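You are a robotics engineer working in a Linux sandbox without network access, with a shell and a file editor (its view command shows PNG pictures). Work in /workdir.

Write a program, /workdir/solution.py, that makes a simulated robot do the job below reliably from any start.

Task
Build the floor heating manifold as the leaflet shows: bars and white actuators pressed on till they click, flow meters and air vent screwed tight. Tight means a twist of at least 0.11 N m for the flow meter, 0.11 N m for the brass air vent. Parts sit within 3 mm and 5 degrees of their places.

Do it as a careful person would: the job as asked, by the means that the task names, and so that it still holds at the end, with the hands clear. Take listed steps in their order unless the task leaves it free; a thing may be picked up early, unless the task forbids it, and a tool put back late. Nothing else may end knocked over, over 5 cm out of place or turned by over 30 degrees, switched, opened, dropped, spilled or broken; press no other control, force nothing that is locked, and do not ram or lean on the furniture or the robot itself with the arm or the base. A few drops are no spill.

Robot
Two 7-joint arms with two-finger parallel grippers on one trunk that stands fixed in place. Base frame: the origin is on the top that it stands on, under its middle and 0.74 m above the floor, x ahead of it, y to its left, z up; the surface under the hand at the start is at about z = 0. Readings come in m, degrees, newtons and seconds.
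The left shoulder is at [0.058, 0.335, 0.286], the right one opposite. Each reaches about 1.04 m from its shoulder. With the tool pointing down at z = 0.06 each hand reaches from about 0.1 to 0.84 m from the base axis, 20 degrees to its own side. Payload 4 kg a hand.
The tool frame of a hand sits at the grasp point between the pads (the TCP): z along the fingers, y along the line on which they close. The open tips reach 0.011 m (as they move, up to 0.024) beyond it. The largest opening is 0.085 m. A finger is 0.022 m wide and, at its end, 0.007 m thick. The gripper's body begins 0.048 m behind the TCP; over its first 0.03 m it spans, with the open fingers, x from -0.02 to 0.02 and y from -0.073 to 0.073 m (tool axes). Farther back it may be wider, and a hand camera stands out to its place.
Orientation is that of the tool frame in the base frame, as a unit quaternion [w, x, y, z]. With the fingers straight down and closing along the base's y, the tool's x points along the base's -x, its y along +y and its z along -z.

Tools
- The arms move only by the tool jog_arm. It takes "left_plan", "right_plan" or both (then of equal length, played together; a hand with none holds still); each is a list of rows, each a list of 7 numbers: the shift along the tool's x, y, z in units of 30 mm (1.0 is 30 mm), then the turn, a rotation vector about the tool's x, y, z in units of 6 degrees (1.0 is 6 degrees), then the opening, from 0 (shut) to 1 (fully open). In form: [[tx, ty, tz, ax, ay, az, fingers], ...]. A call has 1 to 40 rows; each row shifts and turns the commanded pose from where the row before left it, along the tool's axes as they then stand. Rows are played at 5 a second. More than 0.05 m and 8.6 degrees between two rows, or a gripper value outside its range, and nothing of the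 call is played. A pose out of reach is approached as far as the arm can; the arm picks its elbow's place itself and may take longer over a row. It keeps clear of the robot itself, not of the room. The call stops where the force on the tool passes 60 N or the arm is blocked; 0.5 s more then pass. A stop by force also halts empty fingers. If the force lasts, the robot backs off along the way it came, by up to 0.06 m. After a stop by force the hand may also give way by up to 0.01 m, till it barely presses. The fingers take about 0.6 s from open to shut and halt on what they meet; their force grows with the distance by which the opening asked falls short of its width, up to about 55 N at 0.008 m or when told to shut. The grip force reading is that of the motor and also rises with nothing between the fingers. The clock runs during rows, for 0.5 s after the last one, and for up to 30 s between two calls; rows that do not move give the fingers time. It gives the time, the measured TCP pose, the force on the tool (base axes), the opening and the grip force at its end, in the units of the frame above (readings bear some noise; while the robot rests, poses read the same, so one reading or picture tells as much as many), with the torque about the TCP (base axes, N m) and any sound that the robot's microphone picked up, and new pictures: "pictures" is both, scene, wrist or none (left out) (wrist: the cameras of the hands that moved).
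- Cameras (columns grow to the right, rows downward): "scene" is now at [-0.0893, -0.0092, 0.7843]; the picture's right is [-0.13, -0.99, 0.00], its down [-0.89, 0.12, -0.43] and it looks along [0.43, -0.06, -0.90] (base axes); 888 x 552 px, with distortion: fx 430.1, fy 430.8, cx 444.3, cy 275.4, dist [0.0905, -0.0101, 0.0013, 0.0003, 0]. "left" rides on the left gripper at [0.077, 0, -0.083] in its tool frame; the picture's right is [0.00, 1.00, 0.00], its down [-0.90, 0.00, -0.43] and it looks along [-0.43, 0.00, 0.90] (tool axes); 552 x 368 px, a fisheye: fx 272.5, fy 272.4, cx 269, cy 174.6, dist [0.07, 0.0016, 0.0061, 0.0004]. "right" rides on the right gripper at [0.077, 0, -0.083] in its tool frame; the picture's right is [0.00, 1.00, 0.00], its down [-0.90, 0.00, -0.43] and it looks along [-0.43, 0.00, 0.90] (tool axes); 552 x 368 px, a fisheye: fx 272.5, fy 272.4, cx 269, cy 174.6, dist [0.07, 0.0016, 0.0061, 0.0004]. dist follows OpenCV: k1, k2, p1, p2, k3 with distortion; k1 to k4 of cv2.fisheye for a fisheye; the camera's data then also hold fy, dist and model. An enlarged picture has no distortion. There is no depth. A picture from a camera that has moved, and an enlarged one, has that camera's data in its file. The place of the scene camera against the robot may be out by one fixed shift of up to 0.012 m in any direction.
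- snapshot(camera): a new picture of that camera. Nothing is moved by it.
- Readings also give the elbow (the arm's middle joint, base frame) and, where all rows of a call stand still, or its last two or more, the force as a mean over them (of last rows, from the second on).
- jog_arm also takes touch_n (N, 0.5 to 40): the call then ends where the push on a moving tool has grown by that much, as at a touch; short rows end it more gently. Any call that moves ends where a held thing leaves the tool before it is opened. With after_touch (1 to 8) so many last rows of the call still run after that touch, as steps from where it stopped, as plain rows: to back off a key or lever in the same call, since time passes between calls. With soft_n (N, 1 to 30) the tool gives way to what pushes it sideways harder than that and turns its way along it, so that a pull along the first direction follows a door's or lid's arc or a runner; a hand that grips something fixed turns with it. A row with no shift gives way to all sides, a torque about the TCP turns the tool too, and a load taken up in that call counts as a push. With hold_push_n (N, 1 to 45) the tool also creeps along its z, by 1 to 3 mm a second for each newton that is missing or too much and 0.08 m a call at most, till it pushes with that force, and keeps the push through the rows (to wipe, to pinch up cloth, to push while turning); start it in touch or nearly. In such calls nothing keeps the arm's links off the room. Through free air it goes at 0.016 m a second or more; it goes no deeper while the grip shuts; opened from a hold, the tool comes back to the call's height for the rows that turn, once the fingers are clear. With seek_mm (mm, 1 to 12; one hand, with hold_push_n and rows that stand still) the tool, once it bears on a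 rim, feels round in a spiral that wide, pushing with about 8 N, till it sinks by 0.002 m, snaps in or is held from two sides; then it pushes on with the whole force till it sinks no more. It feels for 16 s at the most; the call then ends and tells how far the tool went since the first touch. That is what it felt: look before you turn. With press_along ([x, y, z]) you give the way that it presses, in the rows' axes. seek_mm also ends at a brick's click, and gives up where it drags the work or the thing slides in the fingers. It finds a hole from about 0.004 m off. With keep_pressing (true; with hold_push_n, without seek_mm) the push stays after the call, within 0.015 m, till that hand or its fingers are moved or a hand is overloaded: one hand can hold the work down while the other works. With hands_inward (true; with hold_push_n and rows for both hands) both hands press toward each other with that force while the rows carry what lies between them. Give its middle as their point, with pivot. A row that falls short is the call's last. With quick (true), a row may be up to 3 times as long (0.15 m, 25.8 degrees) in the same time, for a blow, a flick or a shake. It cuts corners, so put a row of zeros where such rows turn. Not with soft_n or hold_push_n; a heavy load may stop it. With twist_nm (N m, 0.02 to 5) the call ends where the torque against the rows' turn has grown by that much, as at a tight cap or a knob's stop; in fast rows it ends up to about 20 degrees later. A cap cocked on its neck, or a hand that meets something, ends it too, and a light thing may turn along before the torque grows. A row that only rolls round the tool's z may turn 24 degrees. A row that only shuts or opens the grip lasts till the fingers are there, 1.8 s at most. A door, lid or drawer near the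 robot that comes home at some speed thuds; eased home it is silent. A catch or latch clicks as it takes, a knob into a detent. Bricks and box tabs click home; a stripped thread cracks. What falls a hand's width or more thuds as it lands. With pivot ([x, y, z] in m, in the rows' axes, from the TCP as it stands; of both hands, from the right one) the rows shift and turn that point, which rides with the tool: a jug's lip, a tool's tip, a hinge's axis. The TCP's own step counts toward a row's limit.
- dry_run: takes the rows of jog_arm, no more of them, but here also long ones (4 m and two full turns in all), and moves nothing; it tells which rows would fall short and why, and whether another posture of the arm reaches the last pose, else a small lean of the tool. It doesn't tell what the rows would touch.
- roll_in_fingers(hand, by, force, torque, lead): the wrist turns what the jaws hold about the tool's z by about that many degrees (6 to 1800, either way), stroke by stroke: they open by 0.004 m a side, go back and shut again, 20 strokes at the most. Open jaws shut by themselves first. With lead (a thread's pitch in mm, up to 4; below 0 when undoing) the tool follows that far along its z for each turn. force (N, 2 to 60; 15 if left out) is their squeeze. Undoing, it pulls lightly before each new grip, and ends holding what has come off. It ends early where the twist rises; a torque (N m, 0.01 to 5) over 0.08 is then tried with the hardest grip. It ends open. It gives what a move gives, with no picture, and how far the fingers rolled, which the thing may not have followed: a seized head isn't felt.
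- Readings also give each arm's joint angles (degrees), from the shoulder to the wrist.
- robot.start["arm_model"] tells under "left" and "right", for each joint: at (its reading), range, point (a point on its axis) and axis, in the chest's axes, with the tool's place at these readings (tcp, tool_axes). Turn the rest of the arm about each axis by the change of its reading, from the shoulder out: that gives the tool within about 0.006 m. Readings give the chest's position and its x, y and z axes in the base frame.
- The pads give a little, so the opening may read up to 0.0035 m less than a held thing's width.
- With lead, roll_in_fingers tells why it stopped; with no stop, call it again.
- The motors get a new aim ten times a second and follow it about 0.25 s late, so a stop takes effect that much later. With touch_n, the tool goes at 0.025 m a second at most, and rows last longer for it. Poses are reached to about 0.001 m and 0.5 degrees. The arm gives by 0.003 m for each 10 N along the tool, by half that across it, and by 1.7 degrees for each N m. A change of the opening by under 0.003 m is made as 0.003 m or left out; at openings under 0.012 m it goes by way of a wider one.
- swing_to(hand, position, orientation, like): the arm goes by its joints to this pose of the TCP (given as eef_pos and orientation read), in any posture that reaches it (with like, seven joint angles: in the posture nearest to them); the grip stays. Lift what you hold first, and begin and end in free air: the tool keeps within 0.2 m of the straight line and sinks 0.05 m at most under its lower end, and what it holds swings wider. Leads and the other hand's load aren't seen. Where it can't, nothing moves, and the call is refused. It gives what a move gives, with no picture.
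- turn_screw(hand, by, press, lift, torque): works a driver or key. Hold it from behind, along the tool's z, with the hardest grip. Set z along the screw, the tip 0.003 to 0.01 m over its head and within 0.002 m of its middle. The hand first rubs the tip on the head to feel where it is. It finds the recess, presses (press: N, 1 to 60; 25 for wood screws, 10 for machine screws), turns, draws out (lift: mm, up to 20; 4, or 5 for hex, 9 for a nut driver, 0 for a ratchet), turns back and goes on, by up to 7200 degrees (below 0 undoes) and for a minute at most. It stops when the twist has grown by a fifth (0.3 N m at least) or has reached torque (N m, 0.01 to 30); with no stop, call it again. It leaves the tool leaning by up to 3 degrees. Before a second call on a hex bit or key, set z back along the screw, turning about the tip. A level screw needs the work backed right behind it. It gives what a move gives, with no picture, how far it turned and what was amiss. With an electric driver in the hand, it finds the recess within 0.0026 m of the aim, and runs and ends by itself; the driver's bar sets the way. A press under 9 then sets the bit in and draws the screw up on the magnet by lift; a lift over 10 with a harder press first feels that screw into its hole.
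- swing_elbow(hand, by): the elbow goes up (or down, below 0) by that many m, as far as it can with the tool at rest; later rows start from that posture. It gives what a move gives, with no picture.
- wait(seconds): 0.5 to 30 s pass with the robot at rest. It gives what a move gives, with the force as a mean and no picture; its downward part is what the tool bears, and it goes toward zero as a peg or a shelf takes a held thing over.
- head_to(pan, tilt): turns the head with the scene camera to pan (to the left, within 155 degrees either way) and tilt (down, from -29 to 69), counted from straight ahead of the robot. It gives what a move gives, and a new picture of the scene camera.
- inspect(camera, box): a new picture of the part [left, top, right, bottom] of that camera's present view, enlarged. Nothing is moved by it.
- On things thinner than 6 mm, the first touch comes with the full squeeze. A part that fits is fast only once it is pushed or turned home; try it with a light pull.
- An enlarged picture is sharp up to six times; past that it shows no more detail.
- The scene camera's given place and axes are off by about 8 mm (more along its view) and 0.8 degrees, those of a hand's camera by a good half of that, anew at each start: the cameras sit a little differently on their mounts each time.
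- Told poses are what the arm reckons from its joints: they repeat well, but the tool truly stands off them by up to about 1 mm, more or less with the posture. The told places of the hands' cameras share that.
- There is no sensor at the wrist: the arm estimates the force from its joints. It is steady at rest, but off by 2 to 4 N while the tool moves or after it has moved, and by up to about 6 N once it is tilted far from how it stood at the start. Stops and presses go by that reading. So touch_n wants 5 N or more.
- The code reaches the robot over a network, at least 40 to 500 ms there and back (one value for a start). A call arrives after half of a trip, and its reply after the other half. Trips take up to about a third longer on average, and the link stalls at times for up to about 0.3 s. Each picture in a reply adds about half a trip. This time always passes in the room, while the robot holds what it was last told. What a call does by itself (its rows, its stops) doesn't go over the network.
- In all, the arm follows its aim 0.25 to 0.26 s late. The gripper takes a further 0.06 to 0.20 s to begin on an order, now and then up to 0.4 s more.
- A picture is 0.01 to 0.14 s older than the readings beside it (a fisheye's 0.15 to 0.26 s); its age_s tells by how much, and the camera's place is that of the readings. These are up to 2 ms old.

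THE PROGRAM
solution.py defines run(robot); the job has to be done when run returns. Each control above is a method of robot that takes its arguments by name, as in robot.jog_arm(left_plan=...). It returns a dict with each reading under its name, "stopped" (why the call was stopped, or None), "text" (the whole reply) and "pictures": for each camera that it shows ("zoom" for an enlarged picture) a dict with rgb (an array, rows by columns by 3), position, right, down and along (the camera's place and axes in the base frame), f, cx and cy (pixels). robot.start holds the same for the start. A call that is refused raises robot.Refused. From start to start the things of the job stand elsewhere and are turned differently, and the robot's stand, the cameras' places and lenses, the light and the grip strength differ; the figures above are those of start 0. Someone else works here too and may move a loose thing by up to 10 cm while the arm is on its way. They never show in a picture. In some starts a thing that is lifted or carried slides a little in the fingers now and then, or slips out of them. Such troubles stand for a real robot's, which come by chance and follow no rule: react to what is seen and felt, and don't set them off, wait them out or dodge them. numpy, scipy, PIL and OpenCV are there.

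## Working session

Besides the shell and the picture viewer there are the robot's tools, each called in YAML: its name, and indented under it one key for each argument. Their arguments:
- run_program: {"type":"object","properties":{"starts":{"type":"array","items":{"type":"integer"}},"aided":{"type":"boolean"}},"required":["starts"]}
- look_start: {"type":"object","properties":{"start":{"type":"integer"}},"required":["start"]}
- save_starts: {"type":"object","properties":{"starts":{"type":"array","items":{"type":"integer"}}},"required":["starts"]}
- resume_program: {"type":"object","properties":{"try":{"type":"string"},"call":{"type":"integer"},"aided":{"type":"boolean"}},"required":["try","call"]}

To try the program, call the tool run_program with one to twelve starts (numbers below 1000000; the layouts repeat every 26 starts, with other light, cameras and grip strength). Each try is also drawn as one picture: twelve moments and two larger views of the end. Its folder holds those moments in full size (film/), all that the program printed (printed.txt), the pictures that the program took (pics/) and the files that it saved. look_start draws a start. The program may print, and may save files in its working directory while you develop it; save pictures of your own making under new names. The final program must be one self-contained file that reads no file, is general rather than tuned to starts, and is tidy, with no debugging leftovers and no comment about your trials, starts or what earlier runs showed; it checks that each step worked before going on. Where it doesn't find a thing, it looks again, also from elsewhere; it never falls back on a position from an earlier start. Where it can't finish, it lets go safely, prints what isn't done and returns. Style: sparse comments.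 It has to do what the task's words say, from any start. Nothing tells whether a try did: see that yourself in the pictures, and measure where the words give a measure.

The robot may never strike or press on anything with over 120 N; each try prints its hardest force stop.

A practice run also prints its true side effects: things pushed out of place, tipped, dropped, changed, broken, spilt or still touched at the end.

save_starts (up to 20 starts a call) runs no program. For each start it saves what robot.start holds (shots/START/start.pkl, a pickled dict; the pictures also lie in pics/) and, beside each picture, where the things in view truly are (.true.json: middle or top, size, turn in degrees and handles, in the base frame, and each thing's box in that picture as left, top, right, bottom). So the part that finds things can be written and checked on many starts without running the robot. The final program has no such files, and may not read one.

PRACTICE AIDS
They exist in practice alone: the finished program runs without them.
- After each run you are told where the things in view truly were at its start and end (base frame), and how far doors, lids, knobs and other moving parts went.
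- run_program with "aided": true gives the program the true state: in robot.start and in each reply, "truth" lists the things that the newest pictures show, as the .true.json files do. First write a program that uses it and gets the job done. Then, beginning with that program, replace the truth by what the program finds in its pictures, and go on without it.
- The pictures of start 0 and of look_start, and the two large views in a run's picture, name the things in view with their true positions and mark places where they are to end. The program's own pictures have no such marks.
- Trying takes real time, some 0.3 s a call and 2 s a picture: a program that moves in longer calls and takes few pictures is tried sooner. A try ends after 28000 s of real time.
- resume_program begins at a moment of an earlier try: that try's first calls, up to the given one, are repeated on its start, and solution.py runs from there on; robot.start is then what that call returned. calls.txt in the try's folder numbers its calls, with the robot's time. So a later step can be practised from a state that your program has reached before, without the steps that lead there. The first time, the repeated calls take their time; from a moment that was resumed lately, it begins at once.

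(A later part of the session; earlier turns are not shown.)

```bash
cd /workdir && cat dev/p5_plan.py; cat dev/lib.py dev/mklay.py dev/t4.py
```

```text
# ---------------------------------------------------------------- planning

TABLE = [Box(NONE, (-1500, 1500), (-1500, 1500), (-100, 0))], np.eye(4)
LEAFLET_HULL = [Box(NONE, (-6, 30), (-216, 216), (0, 303), LEAN), Box(NONE, (60, 200), (-216, 216), (0, 110)),
                Box(NONE, (115, 175), (-216, 216), (0, 240))]
LINK, SHARE, GIRTH = np.array([(1, u, 60 + 10 * (u > 0.9)) for u in np.linspace(0.15, 1, 9)]
                              + [(2, u, 52 + 6 * (u > 0.9)) for u in np.linspace(0.15, 1, 8)]
                              + [(3, u, 44) for u in (0.35, 0.7, 1)]).T
LINK = LINK.astype(int)
TRANSIT, TIGHT = 15 * MM, 1.5 * MM


def carried(poses, points):
    return points @ poses[:, :3, :3].transpose(0, 2, 1) + poses[:, None, :3, 3]


def clearance(points, radii, bodies, cap=0.03):
    """For each set of spheres, its least distance from the bodies, up to cap."""
    flat, radii = points.reshape(-1, 3), np.broadcast_to(radii, points.shape[:2]).ravel()
    least, slack = np.full(len(flat), cap), cap + radii.max(initial=0)
    for solids, T in bodies:
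        centres, sizes = apply(T, [s.T[:3, 3] for s in solids]), np.array([[s.size] for s in solids]) + slack
        near = np.arange(len(flat))
        for k, (lo, hi) in enumerate(zip((centres - sizes).min(0), (centres + sizes).max(0))):
            near = near[(flat[near, k] > lo) & (flat[near, k] < hi)]
        X = flat[near]
        for solid, centre, size in zip(solids, centres, sizes) if len(near) else ():
            close = ((X - centre) ** 2 @ np.ones(3)) < size ** 2
            if close.any():
                k = near[close]
                least[k] = np.minimum(least[k], solid.distance(apply(inverse(T @ solid.T), X[close])) - radii[k])
    return least.reshape(points.shape[:2]).min(1)


def from_segment(points, a, b):
    d = (b - a)[:, None]
    u = np.clip(((points - a[:, None]) * d).sum(2) / (d * d).sum(2), 0, 1)
    return np.linalg.norm(points - a[:, None] - u[..., None] * d, axis=2)


@functools.lru_cache(None)
def hand_points(width_mm):
    solids = hand_solids(width_mm)
    bulk, fingers = skin(solids[:6], 19 * MM), skin(solids[6:], 11.5 * MM)
    return np.vstack([bulk, fingers]), np.repeat([4 * MM, 0], [len(bulk), len(fingers)])


def hand_body(T, width):
    return hand_solids(round(width / MM)), T


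def arm_body(arm, q):
    J = arm.joints(np.array([q]))[0][0]
    return [limb(a, b, r) for a, b, r in zip(J, J[1:], (52, 62, 54, 45))], np.eye(4)


def hand_gap(poses, width, bodies):
    points, radii = hand_points(round(width / MM))
    return clearance(carried(np.array(poses).reshape(-1, 4, 4), points), radii, bodies)


def shifted(poses, by):
    poses = np.array(poses)
    poses[..., :3, 3] += by
    return poses


class Mover:
    """Finds postures and routes for one arm among obstacles; load holds points of the carried thing in the tool's frame."""

    def __init__(self, arm, bodies, width, load=np.zeros((0, 3))):
        self.arm, self.bodies, self.width, self.load = arm, [TABLE, *bodies], width, load

    def tool_gap(self, poses, laden=True):
        gaps = hand_gap(poses, self.width, self.bodies)
        if laden and len(self.load):
            gaps = np.minimum(gaps, clearance(carried(poses, self.load), 0, self.bodies))
        return gaps

    def arm_gap(self, Q):
        J, T = self.arm.joints(Q)
        spheres = J[:, LINK] + SHARE[:, None] * (J[:, LINK + 1] - J[:, LINK])
        tool = carried(T, np.vstack([hand_points(round(self.width / MM))[0][::7], self.load[::5]]))
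        own = [from_segment(tool, J[:, 0], J[:, 1]) - 0.055, from_segment(tool, J[:, 1], J[:, 2]) - 0.065,
               from_segment(spheres[:, LINK > 1], J[:, 0], J[:, 1]) - 0.115]
        return np.minimum(clearance(spheres, GIRTH * MM, self.bodies), np.hstack(own).min(1))

    def gap(self, Q):
        return np.minimum(self.arm_gap(Q), self.tool_gap(self.arm.chain(Q)[2]))

    def follow(self, Q, poses):
        """Where the arm ends when the tool is led through these poses, and whether it gets there freely."""
        fine = np.ones(len(Q), bool)
        for goals in poses:
            Q, reached = self.arm.track(Q, goals)
            fine &= reached & (self.arm.room(Q) > 2.5) & (self.arm_gap(Q) > 8 * MM)
        return Q, fine

    def ways_in(self, goals, backs, q):
        """Postures from which the tool can go straight to a goal, each begun at goal + back:
        the goal's index, the posture and its cost, the cheapest first."""
        goals = np.array(goals).reshape(-1, 4, 4)
        backs = np.broadcast_to(backs, (len(goals), 3))
        fine = (self.tool_gap(shifted(goals, backs)) > TRANSIT) & (self.tool_gap(goals, laden=False) > TIGHT)
        for u in (0.12, 0.25, 0.45, 0.7) if backs.any() else ():
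            fine[fine] = self.tool_gap(shifted(goals, u * backs)[fine], laden=u > 0.2) > TIGHT
        index, Q, cost = self.arm.postures(goals[fine])
        index = np.flatnonzero(fine)[index]
        if len(Q):
            steps = (0, 0.25, 0.5, 0.75, 1) if backs.any() else (0,)
            start, fine = self.follow(Q, [shifted(goals[index], u * backs[index]) for u in steps])
            fine &= self.arm_gap(start) > TRANSIT
            cost = cost + (np.abs(start - Q).max(1) / 50) ** 2 + 0.25 * np.abs(start - q).max(1) / 60
            order = np.flatnonzero(fine)[np.argsort(cost[fine])]
            index, Q, cost = index[order], start[order], cost[order]
        return index, Q, cost

    def clear(self, a, b, least):
        J = self.arm.joints(np.linspace(a, b, 7))[1]
        path = carried(J, np.array([[0.1, 0, -0.1], [0, 0, 0.02], [0, 0, -0.3], *self.load[::40]]))
        n = int(np.linalg.norm(np.diff(path, axis=0), axis=2).sum(0).max() / 0.015) + int(np.abs(b - a).max() / 10) + 2
        Q = np.linspace(a, b, n)
        return self.gap(Q[::4]).min() > least and self.gap(Q).min() > least

    def route(self, a, b):
        """Joint-space waypoints from a to b, or None; a start that is already close to something may keep that distance."""
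        least = min(0.8 * TRANSIT, self.gap(np.array([a, b])).min() - 1.5 * MM)
        if self.clear(a, b, least):
            return [b]
        random = np.random.default_rng(0)
        ends = {0: [a], 1: [b]}
        for lift in (0.05, 0.12, 0.22):
            for k, q in enumerate((a, b)):
                raised, reached = self.arm.track(np.array([ends[k][-1]]), shifted(self.arm.fk(q), lift * EZ))
                if reached[0] and self.arm.room(raised)[0] > 2.5 and self.clear(ends[k][-1], raised[0], least):
                    ends[k].append(raised[0])
            if self.clear(ends[0][-1], ends[1][-1], least):
                return ends[0][1:] + ends[1][::-1]
        first, last = ends[0][-1], ends[1][-1]
        for spread in np.linspace(5, 45, 12):
            middles = first + (last - first) * random.uniform(0.25, 0.75, (12, 7)) + random.normal(0, spread, (12, 7))
            for q in middles[(self.arm.room(middles) > 5) & (self.gap(middles) > TRANSIT)]:
                if self.clear(first, q, least) and self.clear(q, last, least):
                    return ends[0][1:] + [q] + ends[1][::-1]
        return None


def fitting_grasps(kind, spins):
    """Tool poses in the part's frame from which it can be pressed or screwed on, with their costs."""
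    if kind.spins:
        reach = tips(kind.top_width)
        return [(pose(EZ * (z * MM + reach), frame(-EZ, y)), (z - 28) / 3) for z in (28, 31, 34) for y in spins]
    return [(pose([x * MM, 0, 8 * MM], frame(-EZ, y)), abs(x + 4) / 25)
            for x in (-4, -16, 12, -24, 20, -32, 28) for y in (EY, -EY)]


def side_grasps(kind, T):
    """Tool poses in the frame of a part that lies at T, across its long axis, with their costs."""
    if kind.spins:
        axis, spots, depths = EZ, ((12, 0), (8, 0.5)), ((13, 0), (10, 0.1), (7.5, 0.4), (5, 1.5))
        ways = [(turn(EZ, roll) @ -unit(T[2, :3] * [1, 1, 0] + 1e-6), (roll / 20) ** 2) for roll in range(-36, 37, 12)]
    else:
        axis, spots, depths = EX, ((-25, 0), (25, 0.3)), ((11, 0), (8, 0.5), (5, 1.5))
        ways = [(-EY * np.sign(T[2, 1]), 0)]
    grasps = []
    for (way, a), pitch, flip, (spot, b), (depth, c) in itertools.product(ways, range(-45, 46, 15), (1, -1), spots, depths):
        z = way * np.cos(np.radians(pitch)) + axis * np.sin(np.radians(pitch))
        G = pose(axis * spot * MM + (depth * MM - tips(kind.width)) * z, frame(z, flip * np.cross(way, axis)))
        grasps.append((G, a + b + c + (pitch / 28) ** 2 + 0.4 * (kind.spins and G[2, 0] > 0)))
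    return grasps


def grasp_choices(kind, T, bodies):
    """Grasps of the part at T that leave the fingers room: tool pose, opening, whether it suits fitting, and cost."""
    upright = T[2, 2] > 0.75
    if upright:
        grasps = fitting_grasps(kind, [turn(EZ, a) @ EY for a in range(0, 360, 30)])
    else:
        grasps = side_grasps(kind, T)
    poses, costs = T @ np.array([G for G, _ in grasps]), np.array([cost for _, cost in grasps])
    width = kind.top_width if upright else kind.width
    floor = hand_gap(poses, width, [TABLE]) > 2.2 * MM
    poses, costs = poses[floor & (poses[:, 2, 2] < -0.55)], costs[floor & (poses[:, 2, 2] < -0.55)]
    if not kind.spins:
        between = hand_gap(poses, width + 4 * MM, [(kind.solids, T)]) > 1.2 * MM
        poses, costs = poses[between], costs[between]
    best = {}
    for play, extra in ((20, 0), (12, 0.3), (7, 1.2)):
        opening = width + play * MM
        gaps = np.minimum(hand_gap(poses, opening, bodies), hand_gap(poses, width, bodies))
        for G, gap_, cost in zip(poses, gaps, costs + extra + 4 * (1 - np.minimum(gaps / (7 * MM), 1)) ** 2):
            key = tuple(np.round(G[:3, :3], 2).ravel()), 0 if kind.spins else round((inverse(T) @ G)[0, 3], 2)
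            if gap_ > TIGHT and cost < best.get(key, [np.inf])[-1]:
                best[key] = G, opening, upright, cost
    return sorted(best.values(), key=lambda choice: choice[-1])


def takings(kind, held):
    """Fitting grasps (in the giver's tool frame) that the other hand can take of a part held at that pose, with costs."""
    across = held[1, :3]
    found = []
    for G, cost in fitting_grasps(kind, [across, -across]):
        B = held @ G
        coming = shifted([B] * 4, -B[:3, 2] * np.array([[0], [0.012], [0.03], [0.06]]))
        leaving = shifted([B] * 4, EZ * np.array([[0], [0.012], [0.03], [0.06]]))
        giver = hand_body(np.eye(4), kind.width)
        room = min(hand_gap(coming, kind.top_width + 16 * MM, [giver]).min(), hand_gap(B, kind.top_width, [giver])[0],
                   hand_gap(leaving, kind.top_width, [hand_body(np.eye(4), kind.width + 14 * MM)]).min())
        if room > 2.5 * MM:
            found.append((B, cost + 3 * (1 - min(room / (8 * MM if kind.spins else 16 * MM), 1)) ** 2))
    return sorted(found, key=lambda item: item[1])


def meetings(B, towards, places):
    """Poses of the giver's tool for a handover to a tool at B (in its frame), with costs; towards is the taker's side."""
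    own = pose(R=frame(EZ + B[:3, 2], EZ - B[:3, 2]))
    found = []
    for (place, cost), heading, lean in itertools.product(places, (0, -25, 25), (0, -15, 15)):
        R = turn(EZ, heading) @ turn(EX, lean) @ frame(-EZ, towards * EY)
        found.append((pose(place, R) @ inverse(own), cost + (heading / 50) ** 2 + (lean / 30) ** 2))
    return found


def viewpoints(target, mount, distance):
    """Tool poses that aim the hand's camera at the target, with the tool's lean (degrees) and heading."""
    found = []
    for lean, side in [(0, 0), *itertools.product((20, 38), range(0, 360, 60))]:
        for heading in range(0, 360, 45):
            R = turn(turn(EZ, side) @ EY, lean) @ turn(EZ, heading) @ frame(-EZ, -EY) @ turn(EY, 12)
            found.append((pose(target - distance * R @ turn(EY, -12) @ EZ - R @ mount, R), lean, heading))
    return found
import pickle,json,time,sys,os,glob
for _f in ('p1_geom','p2_arm','p3_shapes','p4_vision','p5_plan'):
    if os.path.exists(f'/workdir/dev/{_f}.py'): exec(compile(open(f'/workdir/dev/{_f}.py').read(),_f,'exec'))
np.set_printoptions(suppress=True,precision=2,linewidth=200)
def draw(view,bodies,rgb,scale=1,col=(0,255,0),im=None,step=.002):
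    if im is None: im=cv2.resize(np.ascontiguousarray(rgb[:,:,::-1]),None,fx=scale,fy=scale,interpolation=cv2.INTER_CUBIC)
    for solids,T in bodies:
        P=outline(solids,T,view.eye,step)[0]
        P=P[(P-view.eye)@view.T[:3,2]>0.01]
        for p in view.project(P):
            if abs(p).max()<5000: cv2.circle(im,tuple(np.round((p+.5)*scale-.5).astype(int)),0,col,-1)
    return im
def mont(ims,cols,out='/workdir/tmp/m.png'):
    h=max(i.shape[0] for i in ims); w=max(i.shape[1] for i in ims)
    M=np.zeros(((len(ims)+cols-1)//cols*h,cols*w,3),np.uint8)
    for k,i in enumerate(ims): M[k//cols*h:k//cols*h+i.shape[0],k%cols*w:k%cols*w+i.shape[1]]=i
    cv2.imwrite(out,M)
def classes(v):
    c=v.colours;im=np.full((*v.shape,3),110.)
    for k,col in ((RED,(0,0,255)),(BLUE,(255,80,0)),(BRASS,(0,220,255)),(WHITE,(255,255,255)),(DARK,(0,0,0))):
        im=im*(1-c[k][...,None])+c[k][...,None]*np.array(col)
    return im.astype(np.uint8)
# layouts from truth + recognised directions; board from scene fit corrected by mean offset
exec(open('/workdir/dev/t4.py').read().split("if __name__ ==")[0].split("if __name__==")[0])
import io,contextlib
out={}
for i in map(int,sys.argv[1:]):
    s=pickle.load(open(f'shots/{i}/start.pkl','rb'));B=robot_bodies(s)
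    v=View(s['pictures']['scene'],robot=B)
    th=json.load(open(f'shots/{i}/pics/000_scene.true.json'))['things']
    f=io.StringIO()
    with contextlib.redirect_stdout(f): F=spot(v,th)
    open(f'tmp/spot{i}.txt','w').write(f.getvalue())
    pickle.dump(([(k.name,T) for k,T in F],th,left_edge(v)),open(f'tmp/lay{i}.pkl','wb'))
exec(open('/workdir/dev/t3.py').read().split("if __name__")[0])
NAMES={'red manifold bar':RED_BAR,'blue manifold bar':BLUE_BAR,'flow meter':METER,'valve actuator':ACTUATOR,'brass air vent':VENT,'manifold leaflet':LEAFLET}
def spot(v,th):
    found=[];hid=v.cover(v.robot,0)
    for group in ([BOARD],[LEAFLET],[RED_BAR,BLUE_BAR],[METER,VENT,ACTUATOR]):
        c=[]
        for kind in group:
            for colour,at in kind.spots:
                for uv in blobs(v,colour,apply(kind.rests[0],at)[2],kind.area,hid):
                    sc,T=recognise(v,kind,colour,at,uv)
                    if T is not None: c.append((sc,kind,T))
        c.sort(key=lambda a:-a[0]);acc=[]
        for sc,kind,T in c:
            m=apply(T,kind.middle)
            t=[a for a in th if NAMES[a['name']] is kind];t=min(t,key=lambda a:np.linalg.norm(a['centre']-m)) if t else None
            ok=kind is BOARD and not acc or t is not None and np.linalg.norm((t['centre']-m)[:2])<.06
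            d=T[:3,2] if kind.spins else T[:3,0]
            if sc>.2: print(f"  {'ok ' if ok else 'BAD'} {kind.name} {sc:.2f}",(m*1000).round(),t and ((m-t['centre'])*1000).round(),t and round((np.degrees(np.arctan2(d[1],d[0]))-t['yaw']+180)%360-180), 'up' if T[2,2]>.9 and kind in PARTS else '')
            if ok and all(np.linalg.norm(m-apply(U,k.middle))>.02 for k,U in acc): acc.append((kind,T))
        found+=acc
        hid=hid|v.cover([(k.solids,T) for k,T in acc],3*MM)
    return found
if __name__=='__main__':
  ims=[]
  for i in map(int,sys.argv[2:]):
    s=pickle.load(open(f'shots/{i}/start.pkl','rb'));B=robot_bodies(s);c=sys.argv[1]
    v=View(s['pictures'][c],robot=B);t0=time.time()
    th=json.load(open(f'shots/{i}/pics/000_{c}.true.json'))['things']
    print(i);F=spot(v,th);print('  time',round(time.time()-t0,1),len(F))
    ims.append(draw(v,[(k.solids,T) for k,T in F],s['pictures'][c]['rgb'],step=.004))
  mont(ims,2)
```

```bash
cd /workdir; cat dev/explore.py; cat dev/t3.py
```

```text
import pickle
DOWN = np.diag([-1., 1, -1])
def down(x, y, z, yaw=0, pitch=0):
    return pose([x, y, z], turn(EZ, yaw) @ DOWN @ turn(EY, pitch))
def project(p, X):
    X = np.atleast_2d(X) - p['position']
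    c = np.stack([X @ p['right'], X @ p['down'], X @ p['along']], -1)
    x = c[:, :2] / c[:, 2:]
    r2 = (x ** 2).sum(1, keepdims=True)
    m = p.get('model')
    if m == 'fisheye':
        t = np.arctan2(np.linalg.norm(c[:, :2], axis=1, keepdims=True), c[:, 2:]); k = p['dist']
        x = c[:, :2] / (np.linalg.norm(c[:, :2], axis=1, keepdims=True) + 1e-12) * t * (1 + k[0] * t**2 + k[1] * t**4 + k[2] * t**6 + k[3] * t**8)
    elif m == 'radial':
        k1, k2, p1, p2, k3 = p['dist']; a, b = x[:, :1], x[:, 1:]
        x = x * (1 + k1 * r2 + k2 * r2**2 + k3 * r2**3) + np.hstack([2 * p1 * a * b + p2 * (r2 + 2 * a * a), p1 * (r2 + 2 * b * b) + 2 * p2 * a * b])
    return x * [p['f'], p.get('fy', p['f'])] + [p['cx'], p['cy']]
def aim(P, dist, yaw, pitch=0, off=12):
    R = down(0, 0, 0, yaw, pitch)[:3, :3]
    d = R @ [-np.sin(np.radians(off)), 0, np.cos(np.radians(off))]
    return pose(np.array(P) - d * dist - R @ [0.077, 0, -0.083], R)
class Bot:
    def __init__(s, robot):
        s.r = robot; s.last = dict(robot.start); s.log = []; s.shots = []
        s.grip = {h: min(1., s.last[h + '_grip_width'] / .085) * (s.last[h + '_gripper_force'] < 10) for h in ('left', 'right')}
        st = pickle.load(open('/workdir/shots/0/start.pkl', 'rb'))
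        s.st = st
        s.arm = {h: Arm(st['arm_model'][h], pose(st['chest position'])) for h in s.grip}
    def T(s, h):
        q = s.last[h + '_orientation']
        return pose(s.last[h + '_eef_pos'], Rotation.from_quat([q[1], q[2], q[3], q[0]]).as_matrix())
    def q(s, h): return np.array(s.last[h + '_joint angles'])
    def call(s, name, **k):
        r = getattr(s.r, name)(**k)
        if 'left_eef_pos' in r or 'right_eef_pos' in r: s.last = {**s.last, **r}
        s.log.append((name, k, {a: b for a, b in r.items() if a != 'pictures'}))
        return r
    def report(s, h, what, B, r):
        E = inverse(B) @ s.T(h)
        extra = [l for l in r['text'].split('\n') if not l.startswith(('left_', 'right_', 'chest', 'head pan', 'time_s'))]
        extra = [l for l in extra if 'joints allow' not in l and not l.startswith('stopped')]
        print(f"{len(s.log)} {s.last['time_s']:.1f} {h} {what}", (s.T(h)[:3, 3] * 1000).round(1), 'err', (E[:3, 3] * 1000).round(1), np.degrees(rotvec(E)).round(1), s.q(h).round().astype(int), 'F', s.last[h + '_wrist_force'], 'M', s.last[h + '_ft_torque'], 'w', s.last[h + '_grip_width'], s.last[h + '_gripper_force'], (r['stopped'] or '')[:150].split('; the comm')[0], *extra)
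    def rows(s, A, B, g, step=0.04, turn=8.):
        rv = rotvec(A[:3, :3].T @ B[:3, :3]); d = B[:3, 3] - A[:3, 3]
        n = int(max(1, np.ceil(np.linalg.norm(d) / step), np.ceil(np.degrees(np.linalg.norm(rv)) / turn)))
        return [[*map(float, (A[:3, :3] @ rotation(rv * i / n)).T @ d / n / 0.03), *map(float, np.degrees(rv) / n / 6), g] for i in range(n)]
    def go(s, h, B, step=0.03, turn=8., **k):
        rows = s.rows(s.T(h), B, s.grip[h], step, turn)
        for i in range(0, len(rows), 40):
            r = s.call('jog_arm', **{h + '_plan': rows[i:i + 40]}, **k)
        s.report(h, 'go', B, r); return r
    def swing(s, h, B, near=0.3):
        i, Q, c = s.arm[h].postures(B)
        if not len(Q): print('unreachable', h, B[:3, 3]); return None
        q = Q[np.argmin(c + near * (((Q - s.q(h)) / 90) ** 2).sum(1))]
        r = s.joints(h, q)
        s.report(h, f'swing dq {np.abs(s.q(h) - q).max():.1f}', B, r); return r
    def joints(s, h, q, depth=0):
        B = s.arm[h].fk(q); x = Rotation.from_matrix(B[:3, :3]).as_quat()
        try: return s.call('swing_to', hand=h, position=B[:3, 3].tolist(), orientation=[x[3], *x[:3].tolist()], like=q.tolist())
        except s.r.Refused as e:
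            print('refused', e, s.q(h), q.round())
            if depth > 2: raise
            s.joints(h, (s.q(h) + q) / 2, depth + 1); return s.joints(h, q, depth + 1)
    def fingers(s, h, w, n=1):
        s.grip[h] = float(np.clip(w / 0.085, 0, 1)); B = s.T(h)
        r = s.call('jog_arm', **{h + '_plan': [[0, 0, 0, 0, 0, 0, s.grip[h]]] * n}); s.report(h, 'fingers', B, r); return r
    def shot(s, cam, box=None, tag=''):
        r = s.call('inspect', camera=cam, box=box) if box else s.call('snapshot', camera=cam)
        p = dict(r['pictures']['zoom' if box else cam])
        p.update(cam=cam, tag=tag, tools={h: s.T(h) for h in s.grip}, truth=r.get('truth'), widths={h: s.last[h + '_grip_width'] for h in s.grip})
        s.shots.append(p); return p
    def zoom(s, cam, P, rad, tag=''):
        p = dict(s.st['pictures'][cam]); P = np.array(P, float)
        if cam != 'scene':
            T = s.T(cam); R = T[:3, :3]
            p.update(position=T[:3, 3] + R @ [0.077, 0, -0.083], right=R[:, 1], down=R @ [-0.903, 0, -0.429], along=R @ [-0.429, 0, 0.903])
        d = P - p['position']; u = unit(np.cross(d, p['down'])); v = unit(np.cross(d, u))
        q = project(p, [P + rad * u, P - rad * u, P + rad * v, P - rad * v]); H, W = p['rgb'].shape[:2]
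        box = [int(max(0, q[:, 0].min())), int(max(0, q[:, 1].min())), int(min(W, q[:, 0].max())), int(min(H, q[:, 1].max()))]
        if box[2] - box[0] < 10 or box[3] - box[1] < 10: print('out of view'); return None
        z = s.shot(cam, box, tag); z['box'] = box; z['P'] = P
        return z
    def save(s):
        pickle.dump((s.log, s.shots), open('data.pkl', 'wb'))
np.set_printoptions(suppress=True, linewidth=200)
exec(open('/workdir/dev/lib.py').read())
def tool(s,h):
    q=s[h+'_orientation'];return pose(s[h+'_eef_pos'],Rotation.from_quat([*q[1:],q[0]]).as_matrix())
def robot_bodies(s):
    B=[(mast_solids(s['head pan, tilt'][0]),np.eye(4))]
    for h in('left','right'):
        a=Arm(s['arm_model'][h],pose(s['chest position']));J,T=a.joints(np.array([s[h+'_joint angles']]))
        B+=[([limb(J[0,i],J[0,i+1],r) for i,r in enumerate((55,58,52,45))],np.eye(4)),(hand_solids(round(s[h+'_grip_width']*1000)),tool(s,h))]
    return B
if __name__=='__main__':
  ims=[]
  for i in range(26):
    s=pickle.load(open(f'shots/{i}/start.pkl','rb'));B=robot_bodies(s)
    v=View(s['pictures']['scene'],robot=B);e=left_edge(v)
    th=json.load(open(f'shots/{i}/pics/000_scene.true.json'))['things']
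    print(i,e and round(e,3),'leftmost',max(t['centre'][1]+(.12 if 'bar' in t['name'] else .03) for t in th if 'leaf' not in t['name']),'hand',s['left_eef_pos'][1],'elbow',s['left_elbow'][1])
    im=s['pictures']['scene']['rgb'][:,:,::-1].copy();m=v.cover(B,0);im[m]=im[m]*[1,.75,.75]
    if e:
        for p in v.project(np.array([[x,e,0] for x in np.arange(-.1,.75,.03)])): cv2.circle(im,tuple(p.astype(int)),2,(0,0,255),-1)
    cv2.putText(im,str(i),(5,25),0,1,(0,0,255),2)
    ims.append(cv2.resize(im,None,fx=.42,fy=.42,interpolation=cv2.INTER_AREA))
  mont(ims,5)
```

View /workdir/start0/pics/000_scene.png

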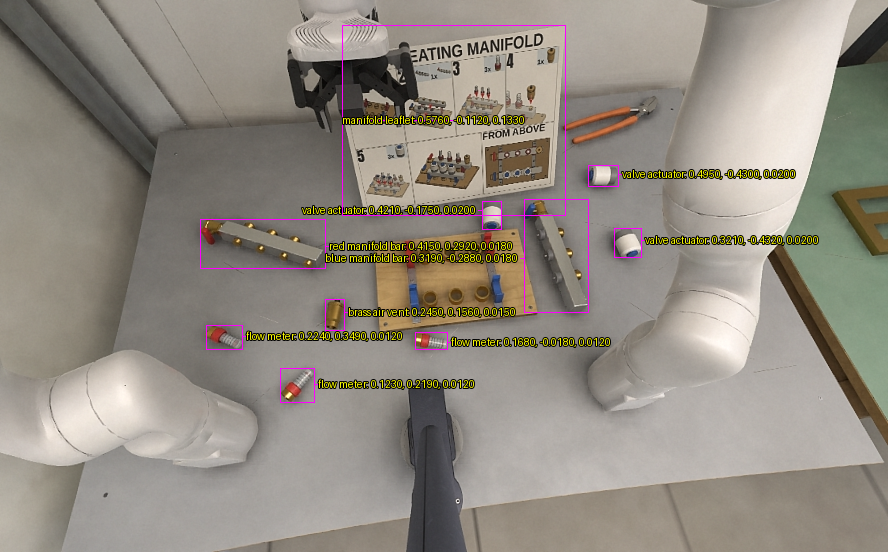

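```bash
cd /workdir && cat shots/0/pics/000_scene.true.json | head -c 3500; echo; cat runs/012_start0/printed.txt | head -60; cat dev/exp4.py
```

```text
{"time_s": 0.0, "things": [{"name": "red manifold bar", "centre": [0.415, 0.292, 0.018], "size": [0.248, 0.042, 0.06], "yaw": -116.0, "tilt": 80, "foot_top_z": [-0.008, 0.043], "box": [200, 219, 325, 268]}, {"name": "blue manifold bar", "centre": [0.319, -0.288, 0.018], "size": [0.248, 0.042, 0.06], "yaw": -175.0, "tilt": 80, "foot_top_z": [-0.008, 0.043], "box": [524, 199, 588, 312]}, {"name": "flow meter", "centre": [0.168, -0.018, 0.012], "size": [0.025, 0.025, 0.058], "yaw": -105.0, "tilt": 98, "foot_top_z": [-0.005, 0.028], "box": [415, 332, 447, 349]}, {"name": "valve actuator", "centre": [0.321, -0.432, 0.02], "size": [0.04, 0.04, 0.052], "yaw": 5.0, "tilt": 90, "foot_top_z": [0.0, 0.04], "box": [614, 228, 641, 257]}, {"name": "flow meter", "centre": [0.123, 0.219, 0.012], "size": [0.025, 0.025, 0.058], "yaw": -42.0, "tilt": 98, "foot_top_z": [-0.005, 0.028], "box": [280, 368, 314, 402]}, {"name": "valve actuator", "centre": [0.495, -0.43, 0.02], "size": [0.04, 0.04, 0.052], "yaw": -100.0, "tilt": 90, "foot_top_z": [0.0, 0.04], "box": [588, 165, 618, 186]}, {"name": "flow meter", "centre": [0.224, 0.349, 0.012], "size": [0.025, 0.025, 0.058], "yaw": -121.0, "tilt": 98, "foot_top_z": [-0.005, 0.028], "box": [206, 325, 242, 349]}, {"name": "valve actuator", "centre": [0.421, -0.175, 0.02], "size": [0.04, 0.04, 0.052], "yaw": 80.0, "tilt": 90, "foot_top_z": [-0.006, 0.046], "box": [482, 201, 501, 229]}, {"name": "brass air vent", "centre": [0.245, 0.156, 0.015], "size": [0.031, 0.031, 0.055], "yaw": 167.0, "tilt": 88, "foot_top_z": [-0.001, 0.032], "box": [325, 299, 344, 330]}, {"name": "manifold leaflet", "centre":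 [0.576, -0.112, 0.133], "size": [0.42, 0.193, 0.265], "yaw": -86.0, "tilt": 0, "foot_top_z": [0.0, 0.265], "box": [342, 25, 565, 215]}]}
1 7.1 right swing dq 2.6 [ 329.8 -360.4  350.7] err [-0.2  0.4 -0.7] [-0.2  0.1  0.1] [ -4  -6   2 104   0  82   6] F [1.4, 0.5, -0.8] M [0.03, 0.21, 0.1] w 0.0851 0.0 
2 13.9 left swing dq 1.0 [359.9 199.5 250. ] err [-0.1  0.5  0. ] [0.  0.  0.2] [ 22   7  -1 111   0  63 -23] F [0.4, -2.1, -0.2] M [0.34, -0.05, 0.0] w 0.0851 0.0 
3 15.3 left fingers [360.1 199.5 249.9] err [ 0.2 -0.   0.1] [0. 0. 0.] [ 22   7  -1 111   0  63 -23] F [0.4, -1.9, -0.1] M [0.31, -0.05, 0.0] w 0.0301 0.1 
4 24.2 right swing dq 1.9 [360.2 -47.3 323.1] err [ 0.1  0.2 -0.3] [ 0. -0.  0.] [ -7  35  -2 134 -85  90 169] F [-1.2, -3.0, 2.3] M [-0.53, 0.18, -0.03] w 0.0851 0.1 
5 25.0 left swing dq 0.9 [360.1 199.5 249.9] err [0.1 0.5 0.1] [-0.1  0.   0.2] [ 22   7  -1 111   0  63 -23] F [0.3, -2.1, -0.1] M [0.35, -0.06, -0.01] w 0.0301 0.0 
7 28.2 left swing dq 5.1 [360.1 199.9 249.8] err [0.1 0.  0.2] [ 0.1 -0.   0. ] [ 19   7  -5 111   1  63  21] F [1.5, -1.1, 1.3] M [0.14, 0.17, -0.04] w 0.0301 0.1 
9 31.3 left swing dq 3.4 [359.6 199.6 249.6] err [0.4 0.4 0.4] [ 0.2  0.1 -0.2] [ 20   6  -3 111   0  62  66] F [-1.0, -2.2, -0.3] M [0.43, -0.12, -0.05] w 0.0301 0.1 
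11 34.5 left swing dq 1.9 [360.  199.9 250. ] err [ 0.1 -0.1  0. ] [ 0.  -0.1 -0.1] [ 22   6  -2 111   0  63 111] F [-1.7, -1.5, 1.7] M [0.17, -0.38, 0.05] w 0.0301 0.0 
13 37.7 left swing dq 6.3 [359.7 200.  249.9] err [0.3 0.  0.1] [ 0.2 -0.2  0. ] [ 18   6  -6 111   1  62 156] F [0.2, -0.5, 0.3] M [-0.01, 0.02, -0.05] w 0.0301 0.1 
15 39.0 left fingers [359.7 200.  249.9] err [0. 0. 0.] [0. 0. 0.] [ 18   6  -6 111   1  62 156] F [0.2, -0.5, 0.3] M [0.01, 0.02, -0.05] w 0.0599 0.0 
17 47.4 left swing dq 0.2 [300.2 359.6 349.7] err [0.2 0.4 0.3] [-0.2  0.2 -0. ] [ -7 -10   0 107   0  82   8] F [1.2, -2.3, -0.7] M [0.53, 0.2, -0.12] w 0.0599 0.0 
18 50.9 right swing dq 3.1 [ 325.6 -120.2  219.9] err [-0.2 -0.3 -0. ] [0.1 0.2 0.1] [  1  64 -16  81 -31 113 149] F [-0.7, 0.6, 3.7] M [-0.29, -0.26, 0.32] w 0.0851 0.0  the right wrist leant on something, up to 16 N
unreachable right [0.31853015 0.04508284 0.34135622]
21 52.7 right swing dq 1.6 [ 295.6 -201.7  170.7] err [-0.1 -0.4 -0.3] [ 0.   0.4 -0.1] [-16  65 -14  96 -26 101 160] F [0.8, 0.4, 2.1] M [-0.23, -0.09, 0.28] w 0.0851 0.1 
24 55.3 right swing dq 2.4 [348.3   7.5 317.5] err [ 0.7 -0.2  0.4] [ 0.3 -0.1 -0.2] [  1  48 -19  93 -57  96 138] F [1.0, -1.0, 0.1] M [-0.28, 0.08, 0.13] w 0.0851 0.1 
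27 63.0 right swing dq 1.6 [ 329.9 -359.9  350. ] err [-0.1 -0.1  0. ] [ 0.1 -0.  -0.1] [ -5  -5   2 104   0  82   7] F [-0.7, 0.2, -0.1] M [0.06, 0.08, -0.03] w 0.0851 0.0 
28 71.9 left swing dq 3.8 [247.7 241.6 172.1] err [ 1.8 -0.2 -2. ] [-1.4 -3.3 -2.7] [-35  62 -23 109 -20  88 154] F [0.9, -0.4, 4.7] M [0.41, 0.02, -0.01] w 0.0599 0.1 stopped (left hand): the arm was blocked (upper arm on something outside) the left upper arm leant on something, up to 69 N hardest press of base, trunk or arm so far: 69 N stops so far: 1
31 74.6 left swing dq 1.3 [180.4 176.6 240.8] err [-0.  -0.2  0.2] [0.1 0.1 0.1] [-34  24 -31 131 -30  74 151] F [-0.3, -0.6, 2.8] M [0.31, 0.06, 0.06] w 0.0599 0.1  hardest press of base, trunk or arm so far: 69 N stops so far: 1
34 77.1 left swing dq 2.2 [346.9  33.  325.2] err [-0.2  0.1  0.3] [-0.3 -0.1 -0.1] [ -5  48 -18  99 -58  99 144] F [-0.2, -0.6, 5.5] M [0.41, -0.16, 0.09] w 0.0599 0.0  hardest press of base, trunk or arm so far: 69 N stops so far: 1
def look(eye,P,upv=EZ):
    z=unit(np.array(P)-eye); R=frame(z,np.cross(z,upv))
    R=R@turn(EY,12)
    return pose(np.array(eye)-R@[.077,0,-.083],R)
def run(robot):
    b=Bot(robot)
    def snap(c,tag,box=None):
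        p=b.shot(c,box,tag);p['q']={h:b.q(h) for h in b.grip}
    try:
        b.swing('right',down(0.33,-0.36,0.35,180)); b.swing('left',down(0.36,0.2,0.25,180))
        b.fingers('left',.03)
        b.swing('right',look([.36,-.13,.40],[.36,.2,.33]))
        for yaw in (180,135,90,45,0):
            b.swing('left',down(0.36,0.2,0.25,yaw)); snap('right','grip',[130,0,400,270])
        b.fingers('left',.06);snap('right','grip',[130,0,400,270])
        b.swing('left',down(0.30,0.36,0.35,180))
        for eye,P in (([.40,-.15,.3],[0.03,0,.2]),([.35,.05,.45],[0.03,0,.15]),([.36,-.25,.25],[0.03,0,.15]),([.4,-.05,.4],[.06,.33,.25])):
            if b.swing('right',look(eye,P)): snap('right','pole');snap('right','pole',[130,0,400,270])
        b.swing('right',down(0.33,-0.36,0.35,180))
        for eye,P in (([.3,.3,.25],[0.03,0,.15]),([.2,.2,.35],[0.03,0,.1]),([.4,.1,.4],[.06,-.33,.3])):
            if b.swing('left',look(eye,P)): snap('left','pole');snap('left','pole',[130,0,400,270])
        snap('scene','all')
    finally:
        b.save()
```

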